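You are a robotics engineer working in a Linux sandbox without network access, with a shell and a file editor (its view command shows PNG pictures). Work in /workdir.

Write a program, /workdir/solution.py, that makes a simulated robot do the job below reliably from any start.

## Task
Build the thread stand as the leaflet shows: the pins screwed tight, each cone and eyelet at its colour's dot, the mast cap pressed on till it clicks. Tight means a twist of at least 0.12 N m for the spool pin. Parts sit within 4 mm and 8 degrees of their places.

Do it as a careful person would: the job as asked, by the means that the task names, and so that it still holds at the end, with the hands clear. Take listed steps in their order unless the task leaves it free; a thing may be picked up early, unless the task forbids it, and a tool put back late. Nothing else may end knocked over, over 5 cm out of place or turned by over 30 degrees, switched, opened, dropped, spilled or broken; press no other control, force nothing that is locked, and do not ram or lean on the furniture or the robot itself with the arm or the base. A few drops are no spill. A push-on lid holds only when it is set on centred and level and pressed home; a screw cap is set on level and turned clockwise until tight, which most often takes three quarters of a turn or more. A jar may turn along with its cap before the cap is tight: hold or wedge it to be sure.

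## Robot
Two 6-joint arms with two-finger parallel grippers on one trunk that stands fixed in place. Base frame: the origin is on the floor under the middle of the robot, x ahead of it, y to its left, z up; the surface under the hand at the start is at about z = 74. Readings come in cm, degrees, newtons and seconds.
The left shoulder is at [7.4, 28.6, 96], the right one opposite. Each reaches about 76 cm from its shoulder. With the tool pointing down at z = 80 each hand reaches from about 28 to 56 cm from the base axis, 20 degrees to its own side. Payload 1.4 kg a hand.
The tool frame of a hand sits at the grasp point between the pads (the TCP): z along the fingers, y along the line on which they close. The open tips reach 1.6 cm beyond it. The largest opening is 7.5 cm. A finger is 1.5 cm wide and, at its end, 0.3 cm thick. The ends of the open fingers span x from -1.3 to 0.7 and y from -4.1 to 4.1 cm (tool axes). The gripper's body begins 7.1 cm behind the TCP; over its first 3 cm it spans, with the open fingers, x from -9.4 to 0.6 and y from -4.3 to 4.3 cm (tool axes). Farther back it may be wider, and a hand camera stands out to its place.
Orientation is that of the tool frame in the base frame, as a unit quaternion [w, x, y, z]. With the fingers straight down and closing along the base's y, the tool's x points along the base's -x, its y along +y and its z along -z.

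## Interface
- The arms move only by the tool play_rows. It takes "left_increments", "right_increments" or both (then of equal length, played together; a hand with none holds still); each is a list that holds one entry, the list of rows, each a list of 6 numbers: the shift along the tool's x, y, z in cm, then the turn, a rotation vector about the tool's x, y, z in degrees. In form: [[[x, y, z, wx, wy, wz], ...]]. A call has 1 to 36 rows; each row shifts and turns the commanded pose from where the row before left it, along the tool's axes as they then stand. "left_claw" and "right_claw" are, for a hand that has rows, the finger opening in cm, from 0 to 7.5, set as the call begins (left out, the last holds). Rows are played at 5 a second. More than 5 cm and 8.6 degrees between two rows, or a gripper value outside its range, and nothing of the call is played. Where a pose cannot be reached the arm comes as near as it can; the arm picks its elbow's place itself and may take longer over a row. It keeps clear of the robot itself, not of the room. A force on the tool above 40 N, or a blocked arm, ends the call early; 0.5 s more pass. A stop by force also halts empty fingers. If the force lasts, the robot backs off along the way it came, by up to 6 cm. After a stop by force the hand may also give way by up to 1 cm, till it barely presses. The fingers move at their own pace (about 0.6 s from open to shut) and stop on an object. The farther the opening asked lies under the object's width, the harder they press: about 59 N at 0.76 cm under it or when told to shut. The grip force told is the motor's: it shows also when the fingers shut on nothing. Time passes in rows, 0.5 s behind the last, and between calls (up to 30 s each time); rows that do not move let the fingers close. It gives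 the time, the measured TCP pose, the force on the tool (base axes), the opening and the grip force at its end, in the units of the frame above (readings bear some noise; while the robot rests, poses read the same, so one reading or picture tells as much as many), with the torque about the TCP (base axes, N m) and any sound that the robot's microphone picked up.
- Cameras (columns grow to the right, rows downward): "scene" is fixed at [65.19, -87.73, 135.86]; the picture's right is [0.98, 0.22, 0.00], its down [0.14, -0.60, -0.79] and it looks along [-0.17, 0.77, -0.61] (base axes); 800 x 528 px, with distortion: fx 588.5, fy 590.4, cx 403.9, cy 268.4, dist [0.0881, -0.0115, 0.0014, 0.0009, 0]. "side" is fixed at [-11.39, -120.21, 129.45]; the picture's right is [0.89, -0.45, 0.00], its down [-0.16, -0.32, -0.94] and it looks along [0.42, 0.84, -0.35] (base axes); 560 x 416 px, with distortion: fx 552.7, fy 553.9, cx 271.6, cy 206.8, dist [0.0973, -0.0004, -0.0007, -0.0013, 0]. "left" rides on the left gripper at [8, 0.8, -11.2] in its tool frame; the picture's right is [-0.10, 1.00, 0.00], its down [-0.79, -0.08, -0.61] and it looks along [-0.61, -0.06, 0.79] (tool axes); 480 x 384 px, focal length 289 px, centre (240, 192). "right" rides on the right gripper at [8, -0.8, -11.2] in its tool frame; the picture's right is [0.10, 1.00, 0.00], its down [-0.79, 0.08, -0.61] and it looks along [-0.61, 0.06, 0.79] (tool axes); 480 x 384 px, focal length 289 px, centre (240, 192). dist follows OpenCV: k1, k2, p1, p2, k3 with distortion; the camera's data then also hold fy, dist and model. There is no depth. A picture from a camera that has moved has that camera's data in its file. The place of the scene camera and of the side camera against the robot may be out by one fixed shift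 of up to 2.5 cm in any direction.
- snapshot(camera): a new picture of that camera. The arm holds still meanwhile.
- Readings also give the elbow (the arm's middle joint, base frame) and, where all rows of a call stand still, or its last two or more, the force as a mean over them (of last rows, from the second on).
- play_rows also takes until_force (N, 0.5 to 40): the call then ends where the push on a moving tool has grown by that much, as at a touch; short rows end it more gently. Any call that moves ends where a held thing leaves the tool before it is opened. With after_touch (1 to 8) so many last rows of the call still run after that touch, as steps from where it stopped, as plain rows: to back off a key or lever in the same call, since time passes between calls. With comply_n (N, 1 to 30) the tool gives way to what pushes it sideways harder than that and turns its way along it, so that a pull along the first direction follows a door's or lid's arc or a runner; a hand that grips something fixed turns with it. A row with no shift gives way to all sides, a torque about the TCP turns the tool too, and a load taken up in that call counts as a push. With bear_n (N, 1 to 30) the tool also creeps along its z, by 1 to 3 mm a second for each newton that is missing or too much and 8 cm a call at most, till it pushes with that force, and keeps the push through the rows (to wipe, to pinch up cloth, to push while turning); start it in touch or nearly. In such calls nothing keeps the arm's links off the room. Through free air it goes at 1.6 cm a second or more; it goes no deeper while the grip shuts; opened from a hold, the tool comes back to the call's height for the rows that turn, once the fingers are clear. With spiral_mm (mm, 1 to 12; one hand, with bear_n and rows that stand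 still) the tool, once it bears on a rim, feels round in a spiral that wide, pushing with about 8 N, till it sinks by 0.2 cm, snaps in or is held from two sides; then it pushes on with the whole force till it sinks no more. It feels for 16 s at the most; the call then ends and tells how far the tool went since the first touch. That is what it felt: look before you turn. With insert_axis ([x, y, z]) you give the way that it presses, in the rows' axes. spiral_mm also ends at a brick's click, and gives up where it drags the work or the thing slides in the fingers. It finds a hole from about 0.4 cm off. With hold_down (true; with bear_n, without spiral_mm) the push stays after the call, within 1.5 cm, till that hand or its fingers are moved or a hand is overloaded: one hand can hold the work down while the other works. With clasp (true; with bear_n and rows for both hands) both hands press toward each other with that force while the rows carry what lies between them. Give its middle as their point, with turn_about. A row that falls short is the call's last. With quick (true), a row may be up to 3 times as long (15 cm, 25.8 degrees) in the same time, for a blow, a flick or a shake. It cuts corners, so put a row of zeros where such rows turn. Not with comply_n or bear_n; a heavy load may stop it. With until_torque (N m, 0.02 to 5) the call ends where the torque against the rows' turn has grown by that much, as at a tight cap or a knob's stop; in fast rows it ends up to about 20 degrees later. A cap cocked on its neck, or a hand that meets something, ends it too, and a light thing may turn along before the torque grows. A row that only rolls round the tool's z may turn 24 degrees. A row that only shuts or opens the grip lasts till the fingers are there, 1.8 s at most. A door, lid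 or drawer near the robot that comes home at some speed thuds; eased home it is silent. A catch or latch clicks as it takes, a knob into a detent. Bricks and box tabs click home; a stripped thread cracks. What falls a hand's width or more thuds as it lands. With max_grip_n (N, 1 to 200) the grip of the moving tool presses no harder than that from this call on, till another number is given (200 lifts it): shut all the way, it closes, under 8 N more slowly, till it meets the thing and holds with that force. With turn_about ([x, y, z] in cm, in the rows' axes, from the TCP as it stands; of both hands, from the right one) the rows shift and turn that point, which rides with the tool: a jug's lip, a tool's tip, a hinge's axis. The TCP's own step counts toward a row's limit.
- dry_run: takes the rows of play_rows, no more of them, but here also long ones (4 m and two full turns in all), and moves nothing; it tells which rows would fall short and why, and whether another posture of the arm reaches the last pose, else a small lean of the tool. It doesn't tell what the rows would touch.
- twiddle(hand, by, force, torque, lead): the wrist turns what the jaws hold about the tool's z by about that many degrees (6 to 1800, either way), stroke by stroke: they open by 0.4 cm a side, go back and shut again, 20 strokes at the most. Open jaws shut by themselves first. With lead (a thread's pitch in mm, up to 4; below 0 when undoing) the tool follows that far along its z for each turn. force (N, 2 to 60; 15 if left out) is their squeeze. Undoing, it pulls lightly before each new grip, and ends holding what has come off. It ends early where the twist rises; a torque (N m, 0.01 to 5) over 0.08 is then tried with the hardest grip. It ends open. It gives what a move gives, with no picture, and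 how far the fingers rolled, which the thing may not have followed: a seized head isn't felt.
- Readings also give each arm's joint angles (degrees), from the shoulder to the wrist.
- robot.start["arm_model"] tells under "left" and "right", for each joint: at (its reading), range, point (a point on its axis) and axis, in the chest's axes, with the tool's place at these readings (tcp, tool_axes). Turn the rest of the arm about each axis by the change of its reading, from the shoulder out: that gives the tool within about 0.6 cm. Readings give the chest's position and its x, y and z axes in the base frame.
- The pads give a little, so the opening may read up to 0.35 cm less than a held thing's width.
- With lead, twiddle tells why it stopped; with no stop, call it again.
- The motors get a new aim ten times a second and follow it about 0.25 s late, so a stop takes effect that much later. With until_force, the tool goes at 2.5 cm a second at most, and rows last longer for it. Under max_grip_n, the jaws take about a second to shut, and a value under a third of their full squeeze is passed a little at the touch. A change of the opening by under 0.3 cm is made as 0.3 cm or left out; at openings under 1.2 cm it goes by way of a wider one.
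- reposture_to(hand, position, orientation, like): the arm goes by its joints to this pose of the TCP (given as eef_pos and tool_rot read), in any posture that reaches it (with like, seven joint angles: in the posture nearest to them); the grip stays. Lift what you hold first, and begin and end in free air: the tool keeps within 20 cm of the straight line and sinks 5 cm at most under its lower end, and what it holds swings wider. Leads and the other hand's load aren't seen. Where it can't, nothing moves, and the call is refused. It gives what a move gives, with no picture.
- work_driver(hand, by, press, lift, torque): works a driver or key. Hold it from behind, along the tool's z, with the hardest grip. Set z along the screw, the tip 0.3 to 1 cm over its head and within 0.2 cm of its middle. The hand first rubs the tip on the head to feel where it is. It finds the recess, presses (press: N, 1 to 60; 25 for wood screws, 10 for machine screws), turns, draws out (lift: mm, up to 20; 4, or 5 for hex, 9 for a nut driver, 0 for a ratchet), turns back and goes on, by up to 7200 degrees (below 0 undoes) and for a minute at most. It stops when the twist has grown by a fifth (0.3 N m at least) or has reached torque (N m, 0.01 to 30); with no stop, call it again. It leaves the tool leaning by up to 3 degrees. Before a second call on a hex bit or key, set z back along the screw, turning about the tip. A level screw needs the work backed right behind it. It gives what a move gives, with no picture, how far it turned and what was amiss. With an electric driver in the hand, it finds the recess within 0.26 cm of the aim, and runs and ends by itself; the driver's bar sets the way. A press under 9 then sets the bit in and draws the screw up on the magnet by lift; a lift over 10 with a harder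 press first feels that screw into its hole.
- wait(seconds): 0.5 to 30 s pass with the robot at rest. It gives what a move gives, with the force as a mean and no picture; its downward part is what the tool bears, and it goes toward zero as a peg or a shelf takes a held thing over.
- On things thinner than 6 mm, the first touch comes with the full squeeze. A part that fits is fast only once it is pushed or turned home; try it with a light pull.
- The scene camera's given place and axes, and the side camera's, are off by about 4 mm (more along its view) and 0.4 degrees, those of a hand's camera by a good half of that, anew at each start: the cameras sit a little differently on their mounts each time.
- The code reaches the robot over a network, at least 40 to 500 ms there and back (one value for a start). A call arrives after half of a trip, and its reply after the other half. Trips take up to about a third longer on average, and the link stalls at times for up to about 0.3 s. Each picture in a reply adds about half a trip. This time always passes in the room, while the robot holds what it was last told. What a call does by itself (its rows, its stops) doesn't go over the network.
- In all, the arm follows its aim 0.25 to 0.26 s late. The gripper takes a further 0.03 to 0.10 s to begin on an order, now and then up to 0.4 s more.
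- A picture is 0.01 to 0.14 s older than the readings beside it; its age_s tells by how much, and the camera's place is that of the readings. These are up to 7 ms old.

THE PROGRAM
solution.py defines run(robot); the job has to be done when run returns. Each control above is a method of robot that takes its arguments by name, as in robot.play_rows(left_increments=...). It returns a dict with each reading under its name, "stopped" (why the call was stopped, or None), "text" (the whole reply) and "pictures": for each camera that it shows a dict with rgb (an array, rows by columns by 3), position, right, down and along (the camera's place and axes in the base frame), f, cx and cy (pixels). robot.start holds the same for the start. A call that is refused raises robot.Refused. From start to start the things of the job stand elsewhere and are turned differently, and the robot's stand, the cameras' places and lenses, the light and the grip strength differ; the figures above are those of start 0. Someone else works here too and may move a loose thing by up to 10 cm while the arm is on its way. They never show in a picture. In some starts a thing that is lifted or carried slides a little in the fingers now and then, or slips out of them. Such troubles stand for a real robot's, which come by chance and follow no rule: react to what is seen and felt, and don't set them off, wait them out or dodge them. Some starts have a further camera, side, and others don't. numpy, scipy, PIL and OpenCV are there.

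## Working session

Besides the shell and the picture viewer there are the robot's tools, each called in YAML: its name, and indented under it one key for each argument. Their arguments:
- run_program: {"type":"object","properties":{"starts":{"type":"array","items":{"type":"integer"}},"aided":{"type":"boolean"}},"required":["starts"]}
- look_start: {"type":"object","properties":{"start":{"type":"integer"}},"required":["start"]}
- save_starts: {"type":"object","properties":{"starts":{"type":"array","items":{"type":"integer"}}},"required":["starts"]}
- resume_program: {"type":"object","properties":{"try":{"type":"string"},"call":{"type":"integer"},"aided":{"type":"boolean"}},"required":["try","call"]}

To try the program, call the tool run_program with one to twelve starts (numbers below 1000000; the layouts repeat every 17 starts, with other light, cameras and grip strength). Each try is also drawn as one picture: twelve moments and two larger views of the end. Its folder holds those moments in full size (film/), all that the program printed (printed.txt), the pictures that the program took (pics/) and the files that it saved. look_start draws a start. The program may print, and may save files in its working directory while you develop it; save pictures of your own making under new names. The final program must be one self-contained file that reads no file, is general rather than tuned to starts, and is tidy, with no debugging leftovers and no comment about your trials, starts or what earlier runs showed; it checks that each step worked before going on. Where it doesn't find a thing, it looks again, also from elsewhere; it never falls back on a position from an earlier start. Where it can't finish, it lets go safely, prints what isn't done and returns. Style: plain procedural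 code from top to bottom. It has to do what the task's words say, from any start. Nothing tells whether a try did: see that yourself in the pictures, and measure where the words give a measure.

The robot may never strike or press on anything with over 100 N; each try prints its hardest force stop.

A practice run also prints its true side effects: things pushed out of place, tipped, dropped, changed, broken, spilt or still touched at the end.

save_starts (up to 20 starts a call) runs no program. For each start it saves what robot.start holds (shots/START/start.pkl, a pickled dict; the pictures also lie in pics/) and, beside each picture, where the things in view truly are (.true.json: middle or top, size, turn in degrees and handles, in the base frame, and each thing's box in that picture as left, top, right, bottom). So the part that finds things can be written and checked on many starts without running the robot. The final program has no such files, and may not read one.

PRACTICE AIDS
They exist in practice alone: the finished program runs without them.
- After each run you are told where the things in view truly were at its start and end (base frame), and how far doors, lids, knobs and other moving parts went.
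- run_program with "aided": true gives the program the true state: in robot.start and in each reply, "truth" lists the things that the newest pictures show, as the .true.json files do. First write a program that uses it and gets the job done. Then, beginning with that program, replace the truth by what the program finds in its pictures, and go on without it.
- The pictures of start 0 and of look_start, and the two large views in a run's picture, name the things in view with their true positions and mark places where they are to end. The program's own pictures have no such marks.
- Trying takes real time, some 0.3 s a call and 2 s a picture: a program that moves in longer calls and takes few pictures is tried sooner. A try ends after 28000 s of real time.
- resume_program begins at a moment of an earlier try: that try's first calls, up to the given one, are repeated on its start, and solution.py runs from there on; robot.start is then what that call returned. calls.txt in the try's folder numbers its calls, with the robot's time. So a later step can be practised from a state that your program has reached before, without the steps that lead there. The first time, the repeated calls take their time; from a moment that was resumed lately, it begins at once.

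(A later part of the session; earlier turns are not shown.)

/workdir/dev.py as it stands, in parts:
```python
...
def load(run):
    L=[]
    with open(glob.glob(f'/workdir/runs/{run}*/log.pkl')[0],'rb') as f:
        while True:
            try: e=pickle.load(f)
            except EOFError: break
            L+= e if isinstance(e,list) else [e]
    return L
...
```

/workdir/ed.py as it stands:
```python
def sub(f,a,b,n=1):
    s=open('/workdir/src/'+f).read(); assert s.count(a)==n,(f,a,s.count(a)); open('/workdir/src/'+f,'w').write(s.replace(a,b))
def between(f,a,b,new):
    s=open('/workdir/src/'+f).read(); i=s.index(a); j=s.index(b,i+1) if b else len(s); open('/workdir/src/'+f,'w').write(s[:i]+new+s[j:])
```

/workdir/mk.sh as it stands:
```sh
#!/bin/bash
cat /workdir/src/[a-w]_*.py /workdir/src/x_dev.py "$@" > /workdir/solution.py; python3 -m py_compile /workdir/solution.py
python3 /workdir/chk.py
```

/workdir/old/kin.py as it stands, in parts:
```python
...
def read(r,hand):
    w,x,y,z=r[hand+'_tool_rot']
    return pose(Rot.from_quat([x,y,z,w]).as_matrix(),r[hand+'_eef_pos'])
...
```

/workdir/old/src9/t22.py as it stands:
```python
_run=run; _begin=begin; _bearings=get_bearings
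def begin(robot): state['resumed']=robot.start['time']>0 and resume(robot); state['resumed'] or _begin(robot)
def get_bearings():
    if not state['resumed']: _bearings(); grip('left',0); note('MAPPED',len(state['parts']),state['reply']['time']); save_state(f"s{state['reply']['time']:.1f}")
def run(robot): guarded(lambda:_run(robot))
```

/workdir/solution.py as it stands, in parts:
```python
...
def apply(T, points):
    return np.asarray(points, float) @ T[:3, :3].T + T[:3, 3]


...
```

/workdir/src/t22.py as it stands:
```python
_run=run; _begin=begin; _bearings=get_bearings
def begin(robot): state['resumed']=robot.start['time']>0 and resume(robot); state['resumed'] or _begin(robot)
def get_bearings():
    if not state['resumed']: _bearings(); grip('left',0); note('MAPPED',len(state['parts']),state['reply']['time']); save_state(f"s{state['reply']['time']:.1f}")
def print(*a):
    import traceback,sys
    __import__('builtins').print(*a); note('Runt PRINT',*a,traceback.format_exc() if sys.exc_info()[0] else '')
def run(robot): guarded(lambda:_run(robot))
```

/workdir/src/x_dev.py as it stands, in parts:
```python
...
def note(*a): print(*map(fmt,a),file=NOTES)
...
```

run_program:
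  starts: [84,85,86,87,88,89,90,91]

```text
start 84: the program crashed; ended at 138 s after 74 calls; force stops 0; side effects: none; picture: runs/047_start84/film.png
truly, at the start (base frame, cm): thread stand base middle [45.5, -16.2, 76.2], turned -106.0 degrees; cone holder middle [48.7, 20.3, 76.2], turned 12.0 degrees; thread cone middle [66.2, -56.2, 79.5], turned 21.0 degrees; cone holder middle [62.3, 3.5, 76.2], turned 123.0 degrees; thread cone middle [49.3, -49.6, 79.5], turned -11.0 degrees; cone holder middle [49.8, 8.5, 76.2], turned 8.0 degrees; thread cone middle [61.3, -34.9, 79.5], turned -92.0 degrees; cone holder middle [40.4, 34.7, 76.2], turned 117.0 degrees; thread cone middle [42.2, -40.4, 79.5], turned 112.0 degrees; mast tube middle [33.6, -48.9, 81.0], turned -92.0 degrees; mast extension middle [33.5, -55.2, 81.1], turned -92.0 degrees; thread guide middle [25.9, -25.8, 74.7], turned -93.0 degrees; spool pin middle [28.5, -1.3, 74.7], turned 68.0 degrees; spool pin middle [31.7, 8.5, 74.7], turned -41.0 degrees; spool pin middle [39.1, 14.9, 74.7], turned 53.0 degrees; spool pin middle [28.5, 17.9, 74.7], turned -23.0 degrees
truly, at the end (base frame, cm): thread stand base middle [45.5, -16.2, 76.2], turned -106.0 degrees; cone holder middle [48.7, 20.3, 76.2], turned 12.0 degrees; thread cone middle [66.2, -56.2, 79.5], turned 21.0 degrees; cone holder middle [62.3, 3.5, 76.2], turned 123.0 degrees; thread cone middle [49.3, -49.6, 79.5], turned -11.0 degrees; cone holder middle [49.8, 8.5, 76.2], turned 8.0 degrees; thread cone middle [61.3, -34.9, 79.5], turned -92.0 degrees; cone holder middle [40.4, 34.7, 76.2], turned 117.0 degrees; thread cone middle [42.2, -40.4, 79.5], turned 112.0 degrees; mast tube middle [33.6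, -48.9, 81.0], turned -92.0 degrees; mast extension middle [33.5, -55.2, 81.1], turned -92.0 degrees; thread guide middle [25.9, -25.8, 74.7], turned -93.0 degrees; spool pin middle [28.5, -1.3, 74.7], turned 68.0 degrees; spool pin middle [31.7, 8.5, 74.7], turned -41.0 degrees; spool pin middle [39.1, 14.9, 74.7], turned 53.0 degrees; spool pin middle [28.5, 17.9, 74.7], turned -23.0 degrees
Traceback (most recent call last):
  File "solution.py", line 2067, in guarded
    try: fn()
         ~~^^
  File "solution.py", line 2081, in <lambda>
    def run(robot): guarded(lambda:_run(robot))
                                   ~~~~^^^^^^^
  File "solution.py", line 2016, in run
    find_stand() if 'table' in state else get_bearings()
                                          ~~~~~~~~~~~~^^
  File "solution.py", line 2077, in get_bearings
    if not state['resumed']: _bearings(); grip('left',0); note('MAPPED',len(state['parts']),state['reply']['time']); save_state(f"s{state['reply']['time']:.1f}")
                             ~~~~~~~~~^^
  File "solution.py", line 1956, in get_bearings
    note('fingers', [round(m[1], 2) for m in fingers.values()], 'sightings', np.array([m[1] for _, m in sightings]))
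    ~~~~^^^^^^^^^^^^^^^^^^^^^^^^^^^^^^^^^^^^^^^^^^^^^^^^^^^^^^^^^^^^^^^^^^^^^^^^^^^^^^^^^^^^^^^^^^^^^^^^^^^^^^^^^^^^
  File "solution.py", line 2034, in note
    def note(*a): print(*map(fmt,a),file=NOTES)
                  ~~~~~^^^^^^^^^^^^^^^^^^^^^^^^
TypeError: print() got an unexpected keyword argument 'file'

During handling of the above exception, another exception occurred:

Traceback (most recent call last):
  File "solution.py", line 2081, in run
    def run(robot): guarded(lambda:_run(robot))
                    ~~~~~~~^^^^^^^^^^^^^^^^^^^^
  File "solution.py", line 2068, in guarded
    except Exception: note(traceback.format_exc()); print(traceback.format_exc()[-400:])
                      ~~~~^^^^^^^^^^^^^^^^^^^^^^^^
  File "solution.py", line 2034, in note
    def note(*a): print(*map(fmt,a),file=NOTES)
                  ~~~~~^^^^^^^^^^^^^^^^^^^^^^^^
TypeError: print() got an unexpected keyword argument 'file'

start 85: the program crashed; ended at 147 s after 74 calls; force stops 0; side effects: none; picture: runs/047_start85/film.png
truly, at the start (base frame, cm): thread stand base middle [58.2, -10.9, 76.2], turned 71.0 degrees; cone holder middle [37.8, 31.8, 76.2], turned -94.0 degrees; thread cone middle [60.1, -53.2, 79.5], turned 54.0 degrees; cone holder middle [32.2, 10.8, 76.2], turned -100.0 degrees; thread cone middle [46.3, -50.6, 79.5], turned 136.0 degrees; cone holder middle [48.8, 24.2, 76.2], turned 138.0 degrees; thread cone middle [61.6, -34.1, 79.5], turned -16.0 degrees; cone holder middle [35.9, 0.9, 76.2], turned -5.0 degrees; thread cone middle [57.5, -42.8, 79.5], turned -113.0 degrees; mast tube middle [35.7, -39.7, 81.0], turned -91.0 degrees; mast extension middle [35.6, -46.1, 81.1], turned -91.0 degrees; thread guide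 middle [35.0, -18.6, 74.7], turned -98.0 degrees; spool pin middle [42.5, -7.6, 74.7], turned 118.0 degrees; spool pin middle [41.0, 14.3, 74.7], turned 31.0 degrees; spool pin middle [52.2, 12.7, 74.7], turned 92.0 degrees; spool pin middle [35.7, 22.8, 74.7], turned -118.0 degrees
truly, at the end (base frame, cm): thread stand base middle [58.2, -10.9, 76.2], turned 71.0 degrees; cone holder middle [37.8, 31.8, 76.2], turned -94.0 degrees; thread cone middle [60.1, -53.2, 79.5], turned 54.0 degrees; cone holder middle [32.2, 10.8, 76.2], turned -100.0 degrees; thread cone middle [46.3, -50.6, 79.5], turned 136.0 degrees; cone holder middle [48.8, 24.2, 76.2], turned 138.0 degrees; thread cone middle [61.6, -34.1, 79.5], turned -16.0 degrees; cone holder middle [35.9, 0.9, 76.2], turned -5.0 degrees; thread cone middle [57.5, -42.8, 79.5], turned -113.0 degrees; mast tube middle [35.7, -39.7, 81.0], turned -91.0 degrees; mast extension middle [35.6, -46.1, 81.1], turned -91.0 degrees; thread guide middle [35.0, -18.6, 74.7], turned -98.0 degrees; spool pin middle [42.5, -7.6, 74.7], turned 118.0 degrees; spool pin middle [41.0, 14.3, 74.7], turned 31.0 degrees; spool pin middle [52.2, 12.7, 74.7], turned 92.0 degrees; spool pin middle [35.7, 22.8, 74.7], turned -118.0 degrees
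Traceback (most recent call last):
  File "solution.py", line 2067, in guarded
    try: fn()
         ~~^^
  File "solution.py", line 2081, in <lambda>
    def run(robot): guarded(lambda:_run(robot))
                                   ~~~~^^^^^^^
  File "solution.py", line 2016, in run
    find_stand() if 'table' in state else get_bearings()
                                          ~~~~~~~~~~~~^^
  File "solution.py", line 2077, in get_bearings
    if not state['resumed']: _bearings(); grip('left',0); note('MAPPED',len(state['parts']),state['reply']['time']); save_state(f"s{state['reply']['time']:.1f}")
                             ~~~~~~~~~^^
  File "solution.py", line 1956, in get_bearings
    note('fingers', [round(m[1], 2) for m in fingers.values()], 'sightings', np.array([m[1] for _, m in sightings]))
    ~~~~^^^^^^^^^^^^^^^^^^^^^^^^^^^^^^^^^^^^^^^^^^^^^^^^^^^^^^^^^^^^^^^^^^^^^^^^^^^^^^^^^^^^^^^^^^^^^^^^^^^^^^^^^^^^
  File "solution.py", line 2034, in note
    def note(*a): print(*map(fmt,a),file=NOTES)
                  ~~~~~^^^^^^^^^^^^^^^^^^^^^^^^
TypeError: print() got an unexpected keyword argument 'file'

During handling of the above exception, another exception occurred:

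Traceback (most recent call last):
  File "solution.py", line 2081, in run
    def run(robot): guarded(lambda:_run(robot))
                    ~~~~~~~^^^^^^^^^^^^^^^^^^^^
  File "solution.py", line 2068, in guarded
    except Exception: note(traceback.format_exc()); print(traceback.format_exc()[-400:])
                      ~~~~^^^^^^^^^^^^^^^^^^^^^^^^
  File "solution.py", line 2034, in note
    def note(*a): print(*map(fmt,a),file=NOTES)
                  ~~~~~^^^^^^^^^^^^^^^^^^^^^^^^
TypeError: print() got an unexpected keyword argument 'file'

start 86: the program crashed; ended at 110 s after 74 calls; force stops 0; side effects: none; picture: runs/047_start86/film.png
truly, at the start (base frame, cm): thread stand base middle [58.3, -14.3, 76.2], turned 103.0 degrees; cone holder middle [50.9, 23.1, 76.2], turned 5.0 degrees; thread cone middle [57.3, -62.2, 79.5], turned 98.0 degrees; cone holder middle [32.5, -0.3, 76.2], turned 16.0 degrees; thread cone middle [41.9, -55.0, 79.5], turned -34.0 degrees; cone holder middle [43.1, 18.2, 76.2], turned 3.0 degrees; thread cone middle [58.8, -38.1, 79.5], turned -119.0 degrees; cone holder middle [71.9, 12.1, 76.2], turned 89.0 degrees; thread cone middle [49.4, -43.6, 79.5], turned -57.0 degrees; mast tube middle [39.1, -36.1, 81.0], turned -106.0 degrees; mast extension middle [37.4, -42.3, 81.1], turned -106.0 degrees; thread guide middle [39.4, -15.5, 74.7], turned -90.0 degrees; spool pin middle [41.1, 4.2, 74.7], turned -113.0 degrees; spool pin middle [36.4, 9.5, 74.7], turned -52.0 degrees; spool pin middle [31.9, 15.4, 74.7], turned -20.0 degrees; spool pin middle [37.0, 29.3, 74.7], turned 168.0 degrees
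truly, at the end (base frame, cm): thread stand base middle [58.3, -14.3, 76.2], turned 103.0 degrees; cone holder middle [50.9, 23.1, 76.2], turned 5.0 degrees; thread cone middle [57.3, -62.2, 79.5], turned 98.0 degrees; cone holder middle [32.5, -0.3, 76.2], turned 16.0 degrees; thread cone middle [41.9, -55.0, 79.5], turned -34.0 degrees; cone holder middle [43.1, 18.2, 76.2], turned 3.0 degrees; thread cone middle [58.8, -38.1, 79.5], turned -119.0 degrees; cone holder middle [71.9, 12.1, 76.2], turned 89.0 degrees; thread cone middle [49.4, -43.6, 79.5], turned -57.0 degrees; mast tube middle [39.1, -36.1, 81.0], turned -106.0 degrees; mast extension middle [37.4, -42.3, 81.1], turned -106.0 degrees; thread guide middle [39.4, -15.5, 74.7], turned -90.0 degrees; spool pin middle [41.1, 4.2, 74.7], turned -113.0 degrees; spool pin middle [36.4, 9.5, 74.7], turned -52.0 degrees; spool pin middle [31.9, 15.4, 74.7], turned -20.0 degrees; spool pin middle [37.0, 29.3, 74.7], turned 168.0 degrees
Traceback (most recent call last):
  File "solution.py", line 2067, in guarded
    try: fn()
         ~~^^
  File "solution.py", line 2081, in <lambda>
    def run(robot): guarded(lambda:_run(robot))
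                                   ~~~~^^^^^^^
  File "solution.py", line 2016, in run
    find_stand() if 'table' in state else get_bearings()
                                          ~~~~~~~~~~~~^^
  File "solution.py", line 2077, in get_bearings
    if not state['resumed']: _bearings(); grip('left',0); note('MAPPED',len(state['parts']),state['reply']['time']); save_state(f"s{state['reply']['time']:.1f}")
                             ~~~~~~~~~^^
  File "solution.py", line 1956, in get_bearings
    note('fingers', [round(m[1], 2) for m in fingers.values()], 'sightings', np.array([m[1] for _, m in sightings]))
    ~~~~^^^^^^^^^^^^^^^^^^^^^^^^^^^^^^^^^^^^^^^^^^^^^^^^^^^^^^^^^^^^^^^^^^^^^^^^^^^^^^^^^^^^^^^^^^^^^^^^^^^^^^^^^^^^
  File "solution.py", line 2034, in note
    def note(*a): print(*map(fmt,a),file=NOTES)
                  ~~~~~^^^^^^^^^^^^^^^^^^^^^^^^
TypeError: print() got an unexpected keyword argument 'file'

During handling of the above exception, another exception occurred:

Traceback (most recent call last):
  File "solution.py", line 2081, in run
    def run(robot): guarded(lambda:_run(robot))
                    ~~~~~~~^^^^^^^^^^^^^^^^^^^^
  File "solution.py", line 2068, in guarded
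    except Exception: note(traceback.format_exc()); print(traceback.format_exc()[-400:])
                      ~~~~^^^^^^^^^^^^^^^^^^^^^^^^
  File "solution.py", line 2034, in note
    def note(*a): print(*map(fmt,a),file=NOTES)
                  ~~~~~^^^^^^^^^^^^^^^^^^^^^^^^
TypeError: print() got an unexpected keyword argument 'file'

start 87: the program crashed; ended at 112 s after 74 calls; force stops 0; side effects: none; picture: runs/047_start87/film.png
truly, at the start (base frame, cm): thread stand base middle [54.5, -8.5, 76.2], turned -81.0 degrees; cone holder middle [37.6, 20.9, 76.2], turned -60.0 degrees; thread cone middle [56.2, -45.7, 79.5], turned -140.0 degrees; cone holder middle [49.5, 21.2, 76.2], turned 3.0 degrees; thread cone middle [38.7, -42.9, 79.5], turned -98.0 degrees; cone holder middle [29.8, 39.0, 76.2], turned -5.0 degrees; thread cone middle [70.0, -34.8, 79.5], turned -19.0 degrees; cone holder middle [61.3, 23.7, 76.2], turned -102.0 degrees; thread cone middle [51.9, -31.7, 79.5], turned -40.0 degrees; mast tube middle [28.2, -38.6, 81.0], turned -73.0 degrees; mast extension middle [30.1, -44.7, 81.1], turned -73.0 degrees; thread guide middle [35.3, -8.7, 74.7], turned 87.0 degrees; spool pin middle [29.0, 10.4, 74.7], turned -53.0 degrees; spool pin middle [27.6, 20.8, 74.7], turned -168.0 degrees; spool pin middle [31.3, 32.2, 74.7], turned -175.0 degrees; spool pin middle [47.5, 43.0, 74.7], turned -74.0 degrees
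truly, at the end (base frame, cm): thread stand base middle [54.5, -8.5, 76.2], turned -81.0 degrees; cone holder middle [37.6, 20.9, 76.2], turned -60.0 degrees; thread cone middle [56.2, -45.7, 79.5], turned -140.0 degrees; cone holder middle [49.5, 21.2, 76.2], turned 3.0 degrees; thread cone middle [38.7, -42.9, 79.5], turned -98.0 degrees; cone holder middle [29.8, 39.0, 76.2], turned -5.0 degrees; thread cone middle [70.0, -34.8, 79.5], turned -19.0 degrees; cone holder middle [61.3, 23.7, 76.2], turned -102.0 degrees; thread cone middle [51.9, -31.7, 79.5], turned -40.0 degrees; mast tube middle [28.2, -38.6, 81.0], turned -73.0 degrees; mast extension middle [30.1, -44.7, 81.1], turned -73.0 degrees; thread guide middle [35.3, -8.7, 74.7], turned 87.0 degrees; spool pin middle [29.0, 10.4, 74.7], turned -53.0 degrees; spool pin middle [27.6, 20.8, 74.7], turned -168.0 degrees; spool pin middle [31.3, 32.2, 74.7], turned -175.0 degrees; spool pin middle [47.5, 43.0, 74.7], turned -74.0 degrees
Traceback (most recent call last):
  File "solution.py", line 2067, in guarded
    try: fn()
         ~~^^
  File "solution.py", line 2081, in <lambda>
    def run(robot): guarded(lambda:_run(robot))
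                                   ~~~~^^^^^^^
  File "solution.py", line 2016, in run
    find_stand() if 'table' in state else get_bearings()
                                          ~~~~~~~~~~~~^^
  File "solution.py", line 2077, in get_bearings
    if not state['resumed']: _bearings(); grip('left',0); note('MAPPED',len(state['parts']),state['reply']['time']); save_state(f"s{state['reply']['time']:.1f}")
                             ~~~~~~~~~^^
  File "solution.py", line 1956, in get_bearings
    note('fingers', [round(m[1], 2) for m in fingers.values()], 'sightings', np.array([m[1] for _, m in sightings]))
    ~~~~^^^^^^^^^^^^^^^^^^^^^^^^^^^^^^^^^^^^^^^^^^^^^^^^^^^^^^^^^^^^^^^^^^^^^^^^^^^^^^^^^^^^^^^^^^^^^^^^^^^^^^^^^^^^
  File "solution.py", line 2034, in note
    def note(*a): print(*map(fmt,a),file=NOTES)
                  ~~~~~^^^^^^^^^^^^^^^^^^^^^^^^
TypeError: print() got an unexpected keyword argument 'file'

During handling of the above exception, another exception occurred:

Traceback (most recent call last):
  File "solution.py", line 2081, in run
    def run(robot): guarded(lambda:_run(robot))
                    ~~~~~~~^^^^^^^^^^^^^^^^^^^^
  File "solution.py", line 2068, in guarded
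    except Exception: note(traceback.format_exc()); print(traceback.format_exc()[-400:])
                      ~~~~^^^^^^^^^^^^^^^^^^^^^^^^
  File "solution.py", line 2034, in note
    def note(*a): print(*map(fmt,a),file=NOTES)
                  ~~~~~^^^^^^^^^^^^^^^^^^^^^^^^
TypeError: print() got an unexpected keyword argument 'file'

start 88: the program crashed; ended at 139 s after 74 calls; force stops 0; side effects: none; picture: runs/047_start88/film.png
truly, at the start (base frame, cm): thread stand base middle [65.5, -3.3, 76.2], turned -81.0 degrees; cone holder middle [36.9, 10.1, 76.2], turned -92.0 degrees; thread cone middle [70.6, -26.2, 79.5], turned -93.0 degrees; cone holder middle [49.4, 42.5, 76.2], turned -157.0 degrees; thread cone middle [61.5, -44.5, 79.5], turned 35.0 degrees; cone holder middle [63.6, 22.2, 76.2], turned -21.0 degrees; thread cone middle [62.0, -27.0, 79.5], turned -86.0 degrees; cone holder middle [67.9, 41.0, 76.2], turned -46.0 degrees; thread cone middle [50.5, -17.4, 79.5], turned 61.0 degrees; mast tube middle [38.5, -24.7, 81.0], turned -80.0 degrees; mast extension middle [39.6, -31.0, 81.1], turned -80.0 degrees; thread guide middle [42.6, -1.0, 74.7], turned -90.0 degrees; spool pin middle [48.7, 11.8, 74.7], turned 137.0 degrees; spool pin middle [47.1, 20.1, 74.7], turned 37.0 degrees; spool pin middle [40.1, 21.3, 74.7], turned -77.0 degrees; spool pin middle [44.0, 33.1, 74.7], turned -45.0 degrees
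truly, at the end (base frame, cm): thread stand base middle [65.5, -3.3, 76.2], turned -81.0 degrees; cone holder middle [36.9, 10.1, 76.2], turned -92.0 degrees; thread cone middle [70.6, -26.2, 79.5], turned -93.0 degrees; cone holder middle [49.4, 42.5, 76.2], turned -157.0 degrees; thread cone middle [61.5, -44.5, 79.5], turned 35.0 degrees; cone holder middle [63.6, 22.2, 76.2], turned -21.0 degrees; thread cone middle [62.0, -27.0, 79.5], turned -86.0 degrees; cone holder middle [67.9, 41.0, 76.2], turned -46.0 degrees; thread cone middle [50.5, -17.4, 79.5], turned 61.0 degrees; mast tube middle [38.5, -24.7, 81.0], turned -80.0 degrees; mast extension middle [39.6, -31.0, 81.1], turned -80.0 degrees; thread guide middle [42.6, -1.0, 74.7], turned -90.0 degrees; spool pin middle [48.7, 11.8, 74.7], turned 137.0 degrees; spool pin middle [47.1, 20.1, 74.7], turned 37.0 degrees; spool pin middle [40.1, 21.3, 74.7], turned -77.0 degrees; spool pin middle [44.0, 33.1, 74.7], turned -45.0 degrees
Traceback (most recent call last):
  File "solution.py", line 2067, in guarded
    try: fn()
         ~~^^
  File "solution.py", line 2081, in <lambda>
    def run(robot): guarded(lambda:_run(robot))
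                                   ~~~~^^^^^^^
  File "solution.py", line 2016, in run
    find_stand() if 'table' in state else get_bearings()
                                          ~~~~~~~~~~~~^^
  File "solution.py", line 2077, in get_bearings
    if not state['resumed']: _bearings(); grip('left',0); note('MAPPED',len(state['parts']),state['reply']['time']); save_state(f"s{state['reply']['time']:.1f}")
                             ~~~~~~~~~^^
  File "solution.py", line 1956, in get_bearings
    note('fingers', [round(m[1], 2) for m in fingers.values()], 'sightings', np.array([m[1] for _, m in sightings]))
    ~~~~^^^^^^^^^^^^^^^^^^^^^^^^^^^^^^^^^^^^^^^^^^^^^^^^^^^^^^^^^^^^^^^^^^^^^^^^^^^^^^^^^^^^^^^^^^^^^^^^^^^^^^^^^^^^
  File "solution.py", line 2034, in note
    def note(*a): print(*map(fmt,a),file=NOTES)
                  ~~~~~^^^^^^^^^^^^^^^^^^^^^^^^
TypeError: print() got an unexpected keyword argument 'file'

During handling of the above exception, another exception occurred:

Traceback (most recent call last):
  File "solution.py", line 2081, in run
    def run(robot): guarded(lambda:_run(robot))
                    ~~~~~~~^^^^^^^^^^^^^^^^^^^^
  File "solution.py", line 2068, in guarded
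    except Exception: note(traceback.format_exc()); print(traceback.format_exc()[-400:])
                      ~~~~^^^^^^^^^^^^^^^^^^^^^^^^
  File "solution.py", line 2034, in note
    def note(*a): print(*map(fmt,a),file=NOTES)
                  ~~~~~^^^^^^^^^^^^^^^^^^^^^^^^
TypeError: print() got an unexpected keyword argument 'file'

start 89: the program crashed; ended at 110 s after 74 calls; force stops 0; side effects: none; picture: runs/047_start89/film.png
truly, at the start (base frame, cm): thread stand base middle [52.1, 2.8, 76.2], turned -84.0 degrees; cone holder middle [53.5, 37.4, 76.2], turned 85.0 degrees; thread cone middle [65.6, -32.5, 79.5], turned 102.0 degrees; cone holder middle [37.8, 38.9, 76.2], turned -44.0 degrees; thread cone middle [44.5, -43.8, 79.5], turned -108.0 degrees; cone holder middle [57.2, 48.5, 76.2], turned -159.0 degrees; thread cone middle [61.5, -22.2, 79.5], turned -80.0 degrees; cone holder middle [63.3, 29.8, 76.2], turned 43.0 degrees; thread cone middle [52.6, -26.1, 79.5], turned 151.0 degrees; mast tube middle [35.9, -31.4, 81.0], turned -90.0 degrees; mast extension middle [35.8, -37.8, 81.1], turned -90.0 degrees; thread guide middle [37.3, -13.6, 74.7], turned 86.0 degrees; spool pin middle [37.6, 19.1, 74.7], turned -91.0 degrees; spool pin middle [28.7, 22.0, 74.7], turned -131.0 degrees; spool pin middle [44.1, 29.3, 74.7], turned 31.0 degrees; spool pin middle [46.1, 43.6, 74.7], turned -97.0 degrees
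truly, at the end (base frame, cm): thread stand base middle [52.1, 2.8, 76.2], turned -84.0 degrees; cone holder middle [53.5, 37.4, 76.2], turned 85.0 degrees; thread cone middle [65.6, -32.5, 79.5], turned 102.0 degrees; cone holder middle [37.8, 38.9, 76.2], turned -44.0 degrees; thread cone middle [44.5, -43.8, 79.5], turned -108.0 degrees; cone holder middle [57.2, 48.5, 76.2], turned -159.0 degrees; thread cone middle [61.5, -22.2, 79.5], turned -80.0 degrees; cone holder middle [63.3, 29.8, 76.2], turned 43.0 degrees; thread cone middle [52.6, -26.1, 79.5], turned 151.0 degrees; mast tube middle [35.9, -31.4, 81.0], turned -90.0 degrees; mast extension middle [35.8, -37.8, 81.1], turned -90.0 degrees; thread guide middle [37.3, -13.6, 74.7], turned 86.0 degrees; spool pin middle [37.6, 19.1, 74.7], turned -91.0 degrees; spool pin middle [28.7, 22.0, 74.7], turned -131.0 degrees; spool pin middle [44.1, 29.3, 74.7], turned 31.0 degrees; spool pin middle [46.1, 43.6, 74.7], turned -97.0 degrees
Traceback (most recent call last):
  File "solution.py", line 2067, in guarded
    try: fn()
         ~~^^
  File "solution.py", line 2081, in <lambda>
    def run(robot): guarded(lambda:_run(robot))
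                                   ~~~~^^^^^^^
  File "solution.py", line 2016, in run
    find_stand() if 'table' in state else get_bearings()
                                          ~~~~~~~~~~~~^^
  File "solution.py", line 2077, in get_bearings
    if not state['resumed']: _bearings(); grip('left',0); note('MAPPED',len(state['parts']),state['reply']['time']); save_state(f"s{state['reply']['time']:.1f}")
                             ~~~~~~~~~^^
  File "solution.py", line 1956, in get_bearings
    note('fingers', [round(m[1], 2) for m in fingers.values()], 'sightings', np.array([m[1] for _, m in sightings]))
    ~~~~^^^^^^^^^^^^^^^^^^^^^^^^^^^^^^^^^^^^^^^^^^^^^^^^^^^^^^^^^^^^^^^^^^^^^^^^^^^^^^^^^^^^^^^^^^^^^^^^^^^^^^^^^^^^
  File "solution.py", line 2034, in note
    def note(*a): print(*map(fmt,a),file=NOTES)
                  ~~~~~^^^^^^^^^^^^^^^^^^^^^^^^
TypeError: print() got an unexpected keyword argument 'file'

During handling of the above exception, another exception occurred:

Traceback (most recent call last):
  File "solution.py", line 2081, in run
    def run(robot): guarded(lambda:_run(robot))
                    ~~~~~~~^^^^^^^^^^^^^^^^^^^^
  File "solution.py", line 2068, in guarded
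    except Exception: note(traceback.format_exc()); print(traceback.format_exc()[-400:])
                      ~~~~^^^^^^^^^^^^^^^^^^^^^^^^
  File "solution.py", line 2034, in note
    def note(*a): print(*map(fmt,a),file=NOTES)
                  ~~~~~^^^^^^^^^^^^^^^^^^^^^^^^
TypeError: print() got an unexpected keyword argument 'file'

start 90: the program crashed; ended at 120 s after 74 calls; force stops 0; side effects: none; picture: runs/047_start90/film.png
truly, at the start (base frame, cm): thread stand base middle [56.0, -3.0, 76.2], turned -87.0 degrees; cone holder middle [42.8, 34.5, 76.2], turned -78.0 degrees; thread cone middle [73.6, -44.8, 79.5], turned 18.0 degrees; cone holder middle [53.2, 25.4, 76.2], turned 106.0 degrees; thread cone middle [60.1, -38.3, 79.5], turned 73.0 degrees; cone holder middle [69.4, 6.7, 76.2], turned -133.0 degrees; thread cone middle [61.0, -27.9, 79.5], turned 44.0 degrees; cone holder middle [67.5, 42.2, 76.2], turned -126.0 degrees; thread cone middle [48.0, -29.1, 79.5], turned 53.0 degrees; mast tube middle [37.6, -30.5, 81.0], turned -94.0 degrees; mast extension middle [37.2, -36.9, 81.1], turned -94.0 degrees; thread guide middle [39.8, -4.0, 74.7], turned -67.0 degrees; spool pin middle [40.6, 14.8, 74.7], turned 119.0 degrees; spool pin middle [44.1, 26.2, 78.0], turned -53.0 degrees; spool pin middle [38.3, 24.2, 74.7], turned 35.0 degrees; spool pin middle [51.2, 43.7, 74.7], turned 138.0 degrees
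truly, at the end (base frame, cm): thread stand base middle [56.0, -3.0, 76.2], turned -87.0 degrees; cone holder middle [42.8, 34.5, 76.2], turned -78.0 degrees; thread cone middle [73.6, -44.8, 79.5], turned 18.0 degrees; cone holder middle [53.2, 25.4, 76.2], turned 106.0 degrees; thread cone middle [60.1, -38.3, 79.5], turned 73.0 degrees; cone holder middle [69.4, 6.7, 76.2], turned -133.0 degrees; thread cone middle [61.0, -27.9, 79.5], turned 44.0 degrees; cone holder middle [67.5, 42.2, 76.2], turned -126.0 degrees; thread cone middle [48.0, -29.1, 79.5], turned 53.0 degrees; mast tube middle [37.6, -30.5, 81.0], turned -94.0 degrees; mast extension middle [37.2, -36.9, 81.1], turned -94.0 degrees; thread guide middle [39.8, -4.0, 74.7], turned -67.0 degrees; spool pin middle [40.6, 14.8, 74.7], turned 119.0 degrees; spool pin middle [44.1, 26.2, 78.0], turned -53.0 degrees; spool pin middle [38.3, 24.2, 74.7], turned 35.0 degrees; spool pin middle [51.2, 43.7, 74.7], turned 138.0 degrees
Traceback (most recent call last):
  File "solution.py", line 2067, in guarded
    try: fn()
         ~~^^
  File "solution.py", line 2081, in <lambda>
    def run(robot): guarded(lambda:_run(robot))
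                                   ~~~~^^^^^^^
  File "solution.py", line 2016, in run
    find_stand() if 'table' in state else get_bearings()
                                          ~~~~~~~~~~~~^^
  File "solution.py", line 2077, in get_bearings
    if not state['resumed']: _bearings(); grip('left',0); note('MAPPED',len(state['parts']),state['reply']['time']); save_state(f"s{state['reply']['time']:.1f}")
                             ~~~~~~~~~^^
  File "solution.py", line 1956, in get_bearings
    note('fingers', [round(m[1], 2) for m in fingers.values()], 'sightings', np.array([m[1] for _, m in sightings]))
    ~~~~^^^^^^^^^^^^^^^^^^^^^^^^^^^^^^^^^^^^^^^^^^^^^^^^^^^^^^^^^^^^^^^^^^^^^^^^^^^^^^^^^^^^^^^^^^^^^^^^^^^^^^^^^^^^
  File "solution.py", line 2034, in note
    def note(*a): print(*map(fmt,a),file=NOTES)
                  ~~~~~^^^^^^^^^^^^^^^^^^^^^^^^
TypeError: print() got an unexpected keyword argument 'file'

During handling of the above exception, another exception occurred:

Traceback (most recent call last):
  File "solution.py", line 2081, in run
    def run(robot): guarded(lambda:_run(robot))
                    ~~~~~~~^^^^^^^^^^^^^^^^^^^^
  File "solution.py", line 2068, in guarded
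    except Exception: note(traceback.format_exc()); print(traceback.format_exc()[-400:])
                      ~~~~^^^^^^^^^^^^^^^^^^^^^^^^
  File "solution.py", line 2034, in note
    def note(*a): print(*map(fmt,a),file=NOTES)
                  ~~~~~^^^^^^^^^^^^^^^^^^^^^^^^
TypeError: print() got an unexpected keyword argument 'file'

start 91: the program crashed; ended at 122 s after 74 calls; force stops 0; side effects: none; picture: runs/047_start91/film.png
truly, at the start (base frame, cm): thread stand base middle [59.7, -6.9, 76.2], turned -91.0 degrees; cone holder middle [78.5, 24.8, 76.2], turned 115.0 degrees; thread cone middle [59.1, -29.2, 79.5], turned -6.0 degrees; cone holder middle [45.0, 6.8, 76.2], turned 82.0 degrees; thread cone middle [53.3, -47.2, 79.5], turned -7.0 degrees; cone holder middle [55.9, 37.8, 76.2], turned -115.0 degrees; thread cone middle [69.5, -32.5, 79.5], turned -94.0 degrees; cone holder middle [43.7, 44.1, 76.2], turned -53.0 degrees; thread cone middle [51.5, -30.0, 79.5], turned -175.0 degrees; mast tube middle [42.2, -32.5, 81.0], turned -80.0 degrees; mast extension middle [43.3, -38.8, 81.1], turned -80.0 degrees; thread guide middle [40.1, -11.7, 74.7], turned -75.0 degrees; spool pin middle [55.3, 18.2, 74.7], turned -6.0 degrees; spool pin middle [48.1, 25.1, 74.7], turned -90.0 degrees; spool pin middle [38.5, 20.5, 74.7], turned -19.0 degrees; spool pin middle [36.0, 29.9, 74.7], turned -87.0 degrees
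truly, at the end (base frame, cm): thread stand base middle [59.7, -6.9, 76.2], turned -91.0 degrees; cone holder middle [78.5, 24.8, 76.2], turned 115.0 degrees; thread cone middle [59.1, -29.2, 79.5], turned -6.0 degrees; cone holder middle [45.0, 6.8, 76.2], turned 82.0 degrees; thread cone middle [53.3, -47.2, 79.5], turned -7.0 degrees; cone holder middle [55.9, 37.8, 76.2], turned -115.0 degrees; thread cone middle [69.5, -32.5, 79.5], turned -94.0 degrees; cone holder middle [43.7, 44.1, 76.2], turned -53.0 degrees; thread cone middle [51.5, -30.0, 79.5], turned -175.0 degrees; mast tube middle [42.2, -32.5, 81.0], turned -80.0 degrees; mast extension middle [43.3, -38.8, 81.1], turned -80.0 degrees; thread guide middle [40.1, -11.7, 74.7], turned -75.0 degrees; spool pin middle [55.3, 18.2, 74.7], turned -6.0 degrees; spool pin middle [48.1, 25.1, 74.7], turned -90.0 degrees; spool pin middle [38.5, 20.5, 74.7], turned -19.0 degrees; spool pin middle [36.0, 29.9, 74.7], turned -87.0 degrees
Traceback (most recent call last):
  File "solution.py", line 2067, in guarded
    try: fn()
         ~~^^
  File "solution.py", line 2081, in <lambda>
    def run(robot): guarded(lambda:_run(robot))
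                                   ~~~~^^^^^^^
  File "solution.py", line 2016, in run
    find_stand() if 'table' in state else get_bearings()
                                          ~~~~~~~~~~~~^^
  File "solution.py", line 2077, in get_bearings
    if not state['resumed']: _bearings(); grip('left',0); note('MAPPED',len(state['parts']),state['reply']['time']); save_state(f"s{state['reply']['time']:.1f}")
                             ~~~~~~~~~^^
  File "solution.py", line 1956, in get_bearings
    note('fingers', [round(m[1], 2) for m in fingers.values()], 'sightings', np.array([m[1] for _, m in sightings]))
    ~~~~^^^^^^^^^^^^^^^^^^^^^^^^^^^^^^^^^^^^^^^^^^^^^^^^^^^^^^^^^^^^^^^^^^^^^^^^^^^^^^^^^^^^^^^^^^^^^^^^^^^^^^^^^^^^
  File "solution.py", line 2034, in note
    def note(*a): print(*map(fmt,a),file=NOTES)
                  ~~~~~^^^^^^^^^^^^^^^^^^^^^^^^
TypeError: print() got an unexpected keyword argument 'file'

During handling of the above exception, another exception occurred:

Traceback (most recent call last):
  File "solution.py", line 2081, in run
    def run(robot): guarded(lambda:_run(robot))
                    ~~~~~~~^^^^^^^^^^^^^^^^^^^^
  File "solution.py", line 2068, in guarded
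    except Exception: note(traceback.format_exc()); print(traceback.format_exc()[-400:])
                      ~~~~^^^^^^^^^^^^^^^^^^^^^^^^
  File "solution.py", line 2034, in note
    def note(*a): print(*map(fmt,a),file=NOTES)
                  ~~~~~^^^^^^^^^^^^^^^^^^^^^^^^
TypeError: print() got an unexpected keyword argument 'file'
```

```bash
cd /workdir && python3 - <<'E'
from ed import *
sub('x_dev.py',"def note(*a): print(*map(fmt,a),file=NOTES)","def note(*a): NOTES.write(' '.join(map(fmt,a))+'\\n')")
E
./mk.sh src/t22.py; cat > smoke.py <<'E'
# replays the logged pictures of a run through solution.py with an ideal fake robot, up to the first grasps
import sys,os,pickle,runpy,numpy as np,glob,time
from scipy.spatial.transform import Rotation as R
run=sys.argv[1]; L=[]
with open(f'/workdir/runs/{run}/log.pkl','rb') as f:
    try:
        while True: L.append(pickle.load(f))
    except EOFError: pass
n=int(run.split('start')[1]); os.makedirs(f'/tmp/sm/x_start{n}',exist_ok=True); os.chdir(f'/tmp/sm/x_start{n}'); open('notes.txt','w')
class Done(BaseException): pass
class Robot:
    class Refused(Exception): pass
    def __init__(s):
        s.i=0; s.r=dict(L[0]['r'],time=0,stopped=None); pics={}
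        for h in('left','right'):
            e=next(e for e in L if e['cam']==h); pics[h]=e['pic']
            s.r.update({k:v for k,v in e['r'].items() if k.startswith(h)})
        s.start=dict(s.r,pictures=pics)
    def play_rows(s,**k):
        for h in('left','right'):
            for row in k.get(h+'_increments',[[]])[0]:
                w,x,y,z=s.r[h+'_tool_rot']; A=R.from_quat([x,y,z,w]); s.r[h+'_eef_pos']=list(np.array(s.r[h+'_eef_pos'])+A.apply(row[:3]))
                x,y,z,w=(A*R.from_rotvec(row[3:],degrees=True)).as_quat(); s.r[h+'_tool_rot']=[w,x,y,z]
            if h+'_claw' in k: s.r[h+'_width']=k[h+'_claw']
        s.r['time']+=1; return dict(s.r)
    def snapshot(s,camera):
        if s.i>=min(len(L),int(sys.argv[2])): raise Done
        e=L[s.i]; s.i+=1; return dict(s.r,pictures={camera:e['pic']})
t=time.time()
try: runpy.run_path('/workdir/solution.py')['run'](Robot())
except Done: print('smoke ok',round(time.time()-t))
print(open('notes.txt').read()[-1500:])
E
python3 smoke.py 046_start76 40 2>&1 | cut -c1-200 | tail -30
```

```text
undefined: {}
unused: []
smoke ok 65
fingers [np.float32(0.99), np.float32(0.98)] sightings [0.92 0.93 0.92 0.9  0.86 0.88 0.87 0.84 0.85 0.89 0.95 0.83 0.98 0.88 0.88 0.88 0.9 ]
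MAPPED 18 40
stroke right 40.00 80 55 -35
move 19.94 False [37. 18. 75.] [35. 18. 74.] 60
   [34 reach_down t=42]
take pin left 1 [ 0.37  0.01  0.31 -1.24  0.15] 0.73
 down [ 0.  -0.  -0.2] F=[4 2 2] M=[-0.06, 0.01, -0.06] w=2.4 g=0
DROPPED pin [40.81 18.11 75.23] F=[4 2 2] M=[-0.06, 0.01, -0.06] w=0.0 g=0
spot pin [([31.5, 11.2, 74.8], -0.1, 0.57), ([31.9, 11.9, 74.8], -0.1, 0.44), ([30.0, 27.7, 74.8], -0.1, 0.17)]
move 18.18 False [31. 11. 75.] [44. -4. 74.] 66
   [37 reach_down t=51]
take pin left 1 [ 1.01 -0.1  -0.8   5.96 -0.73] 0.01
spot pin [([32.6, 12.5, 74.8], -0.1, 0.7), ([32.3, 12.9, 74.8], -0.1, 0.31), ([19.1, 11.6, 74.8], -0.1, 0.07)]
move 17.49 False [33. 13. 75.] [44. -4. 74.] 66
```

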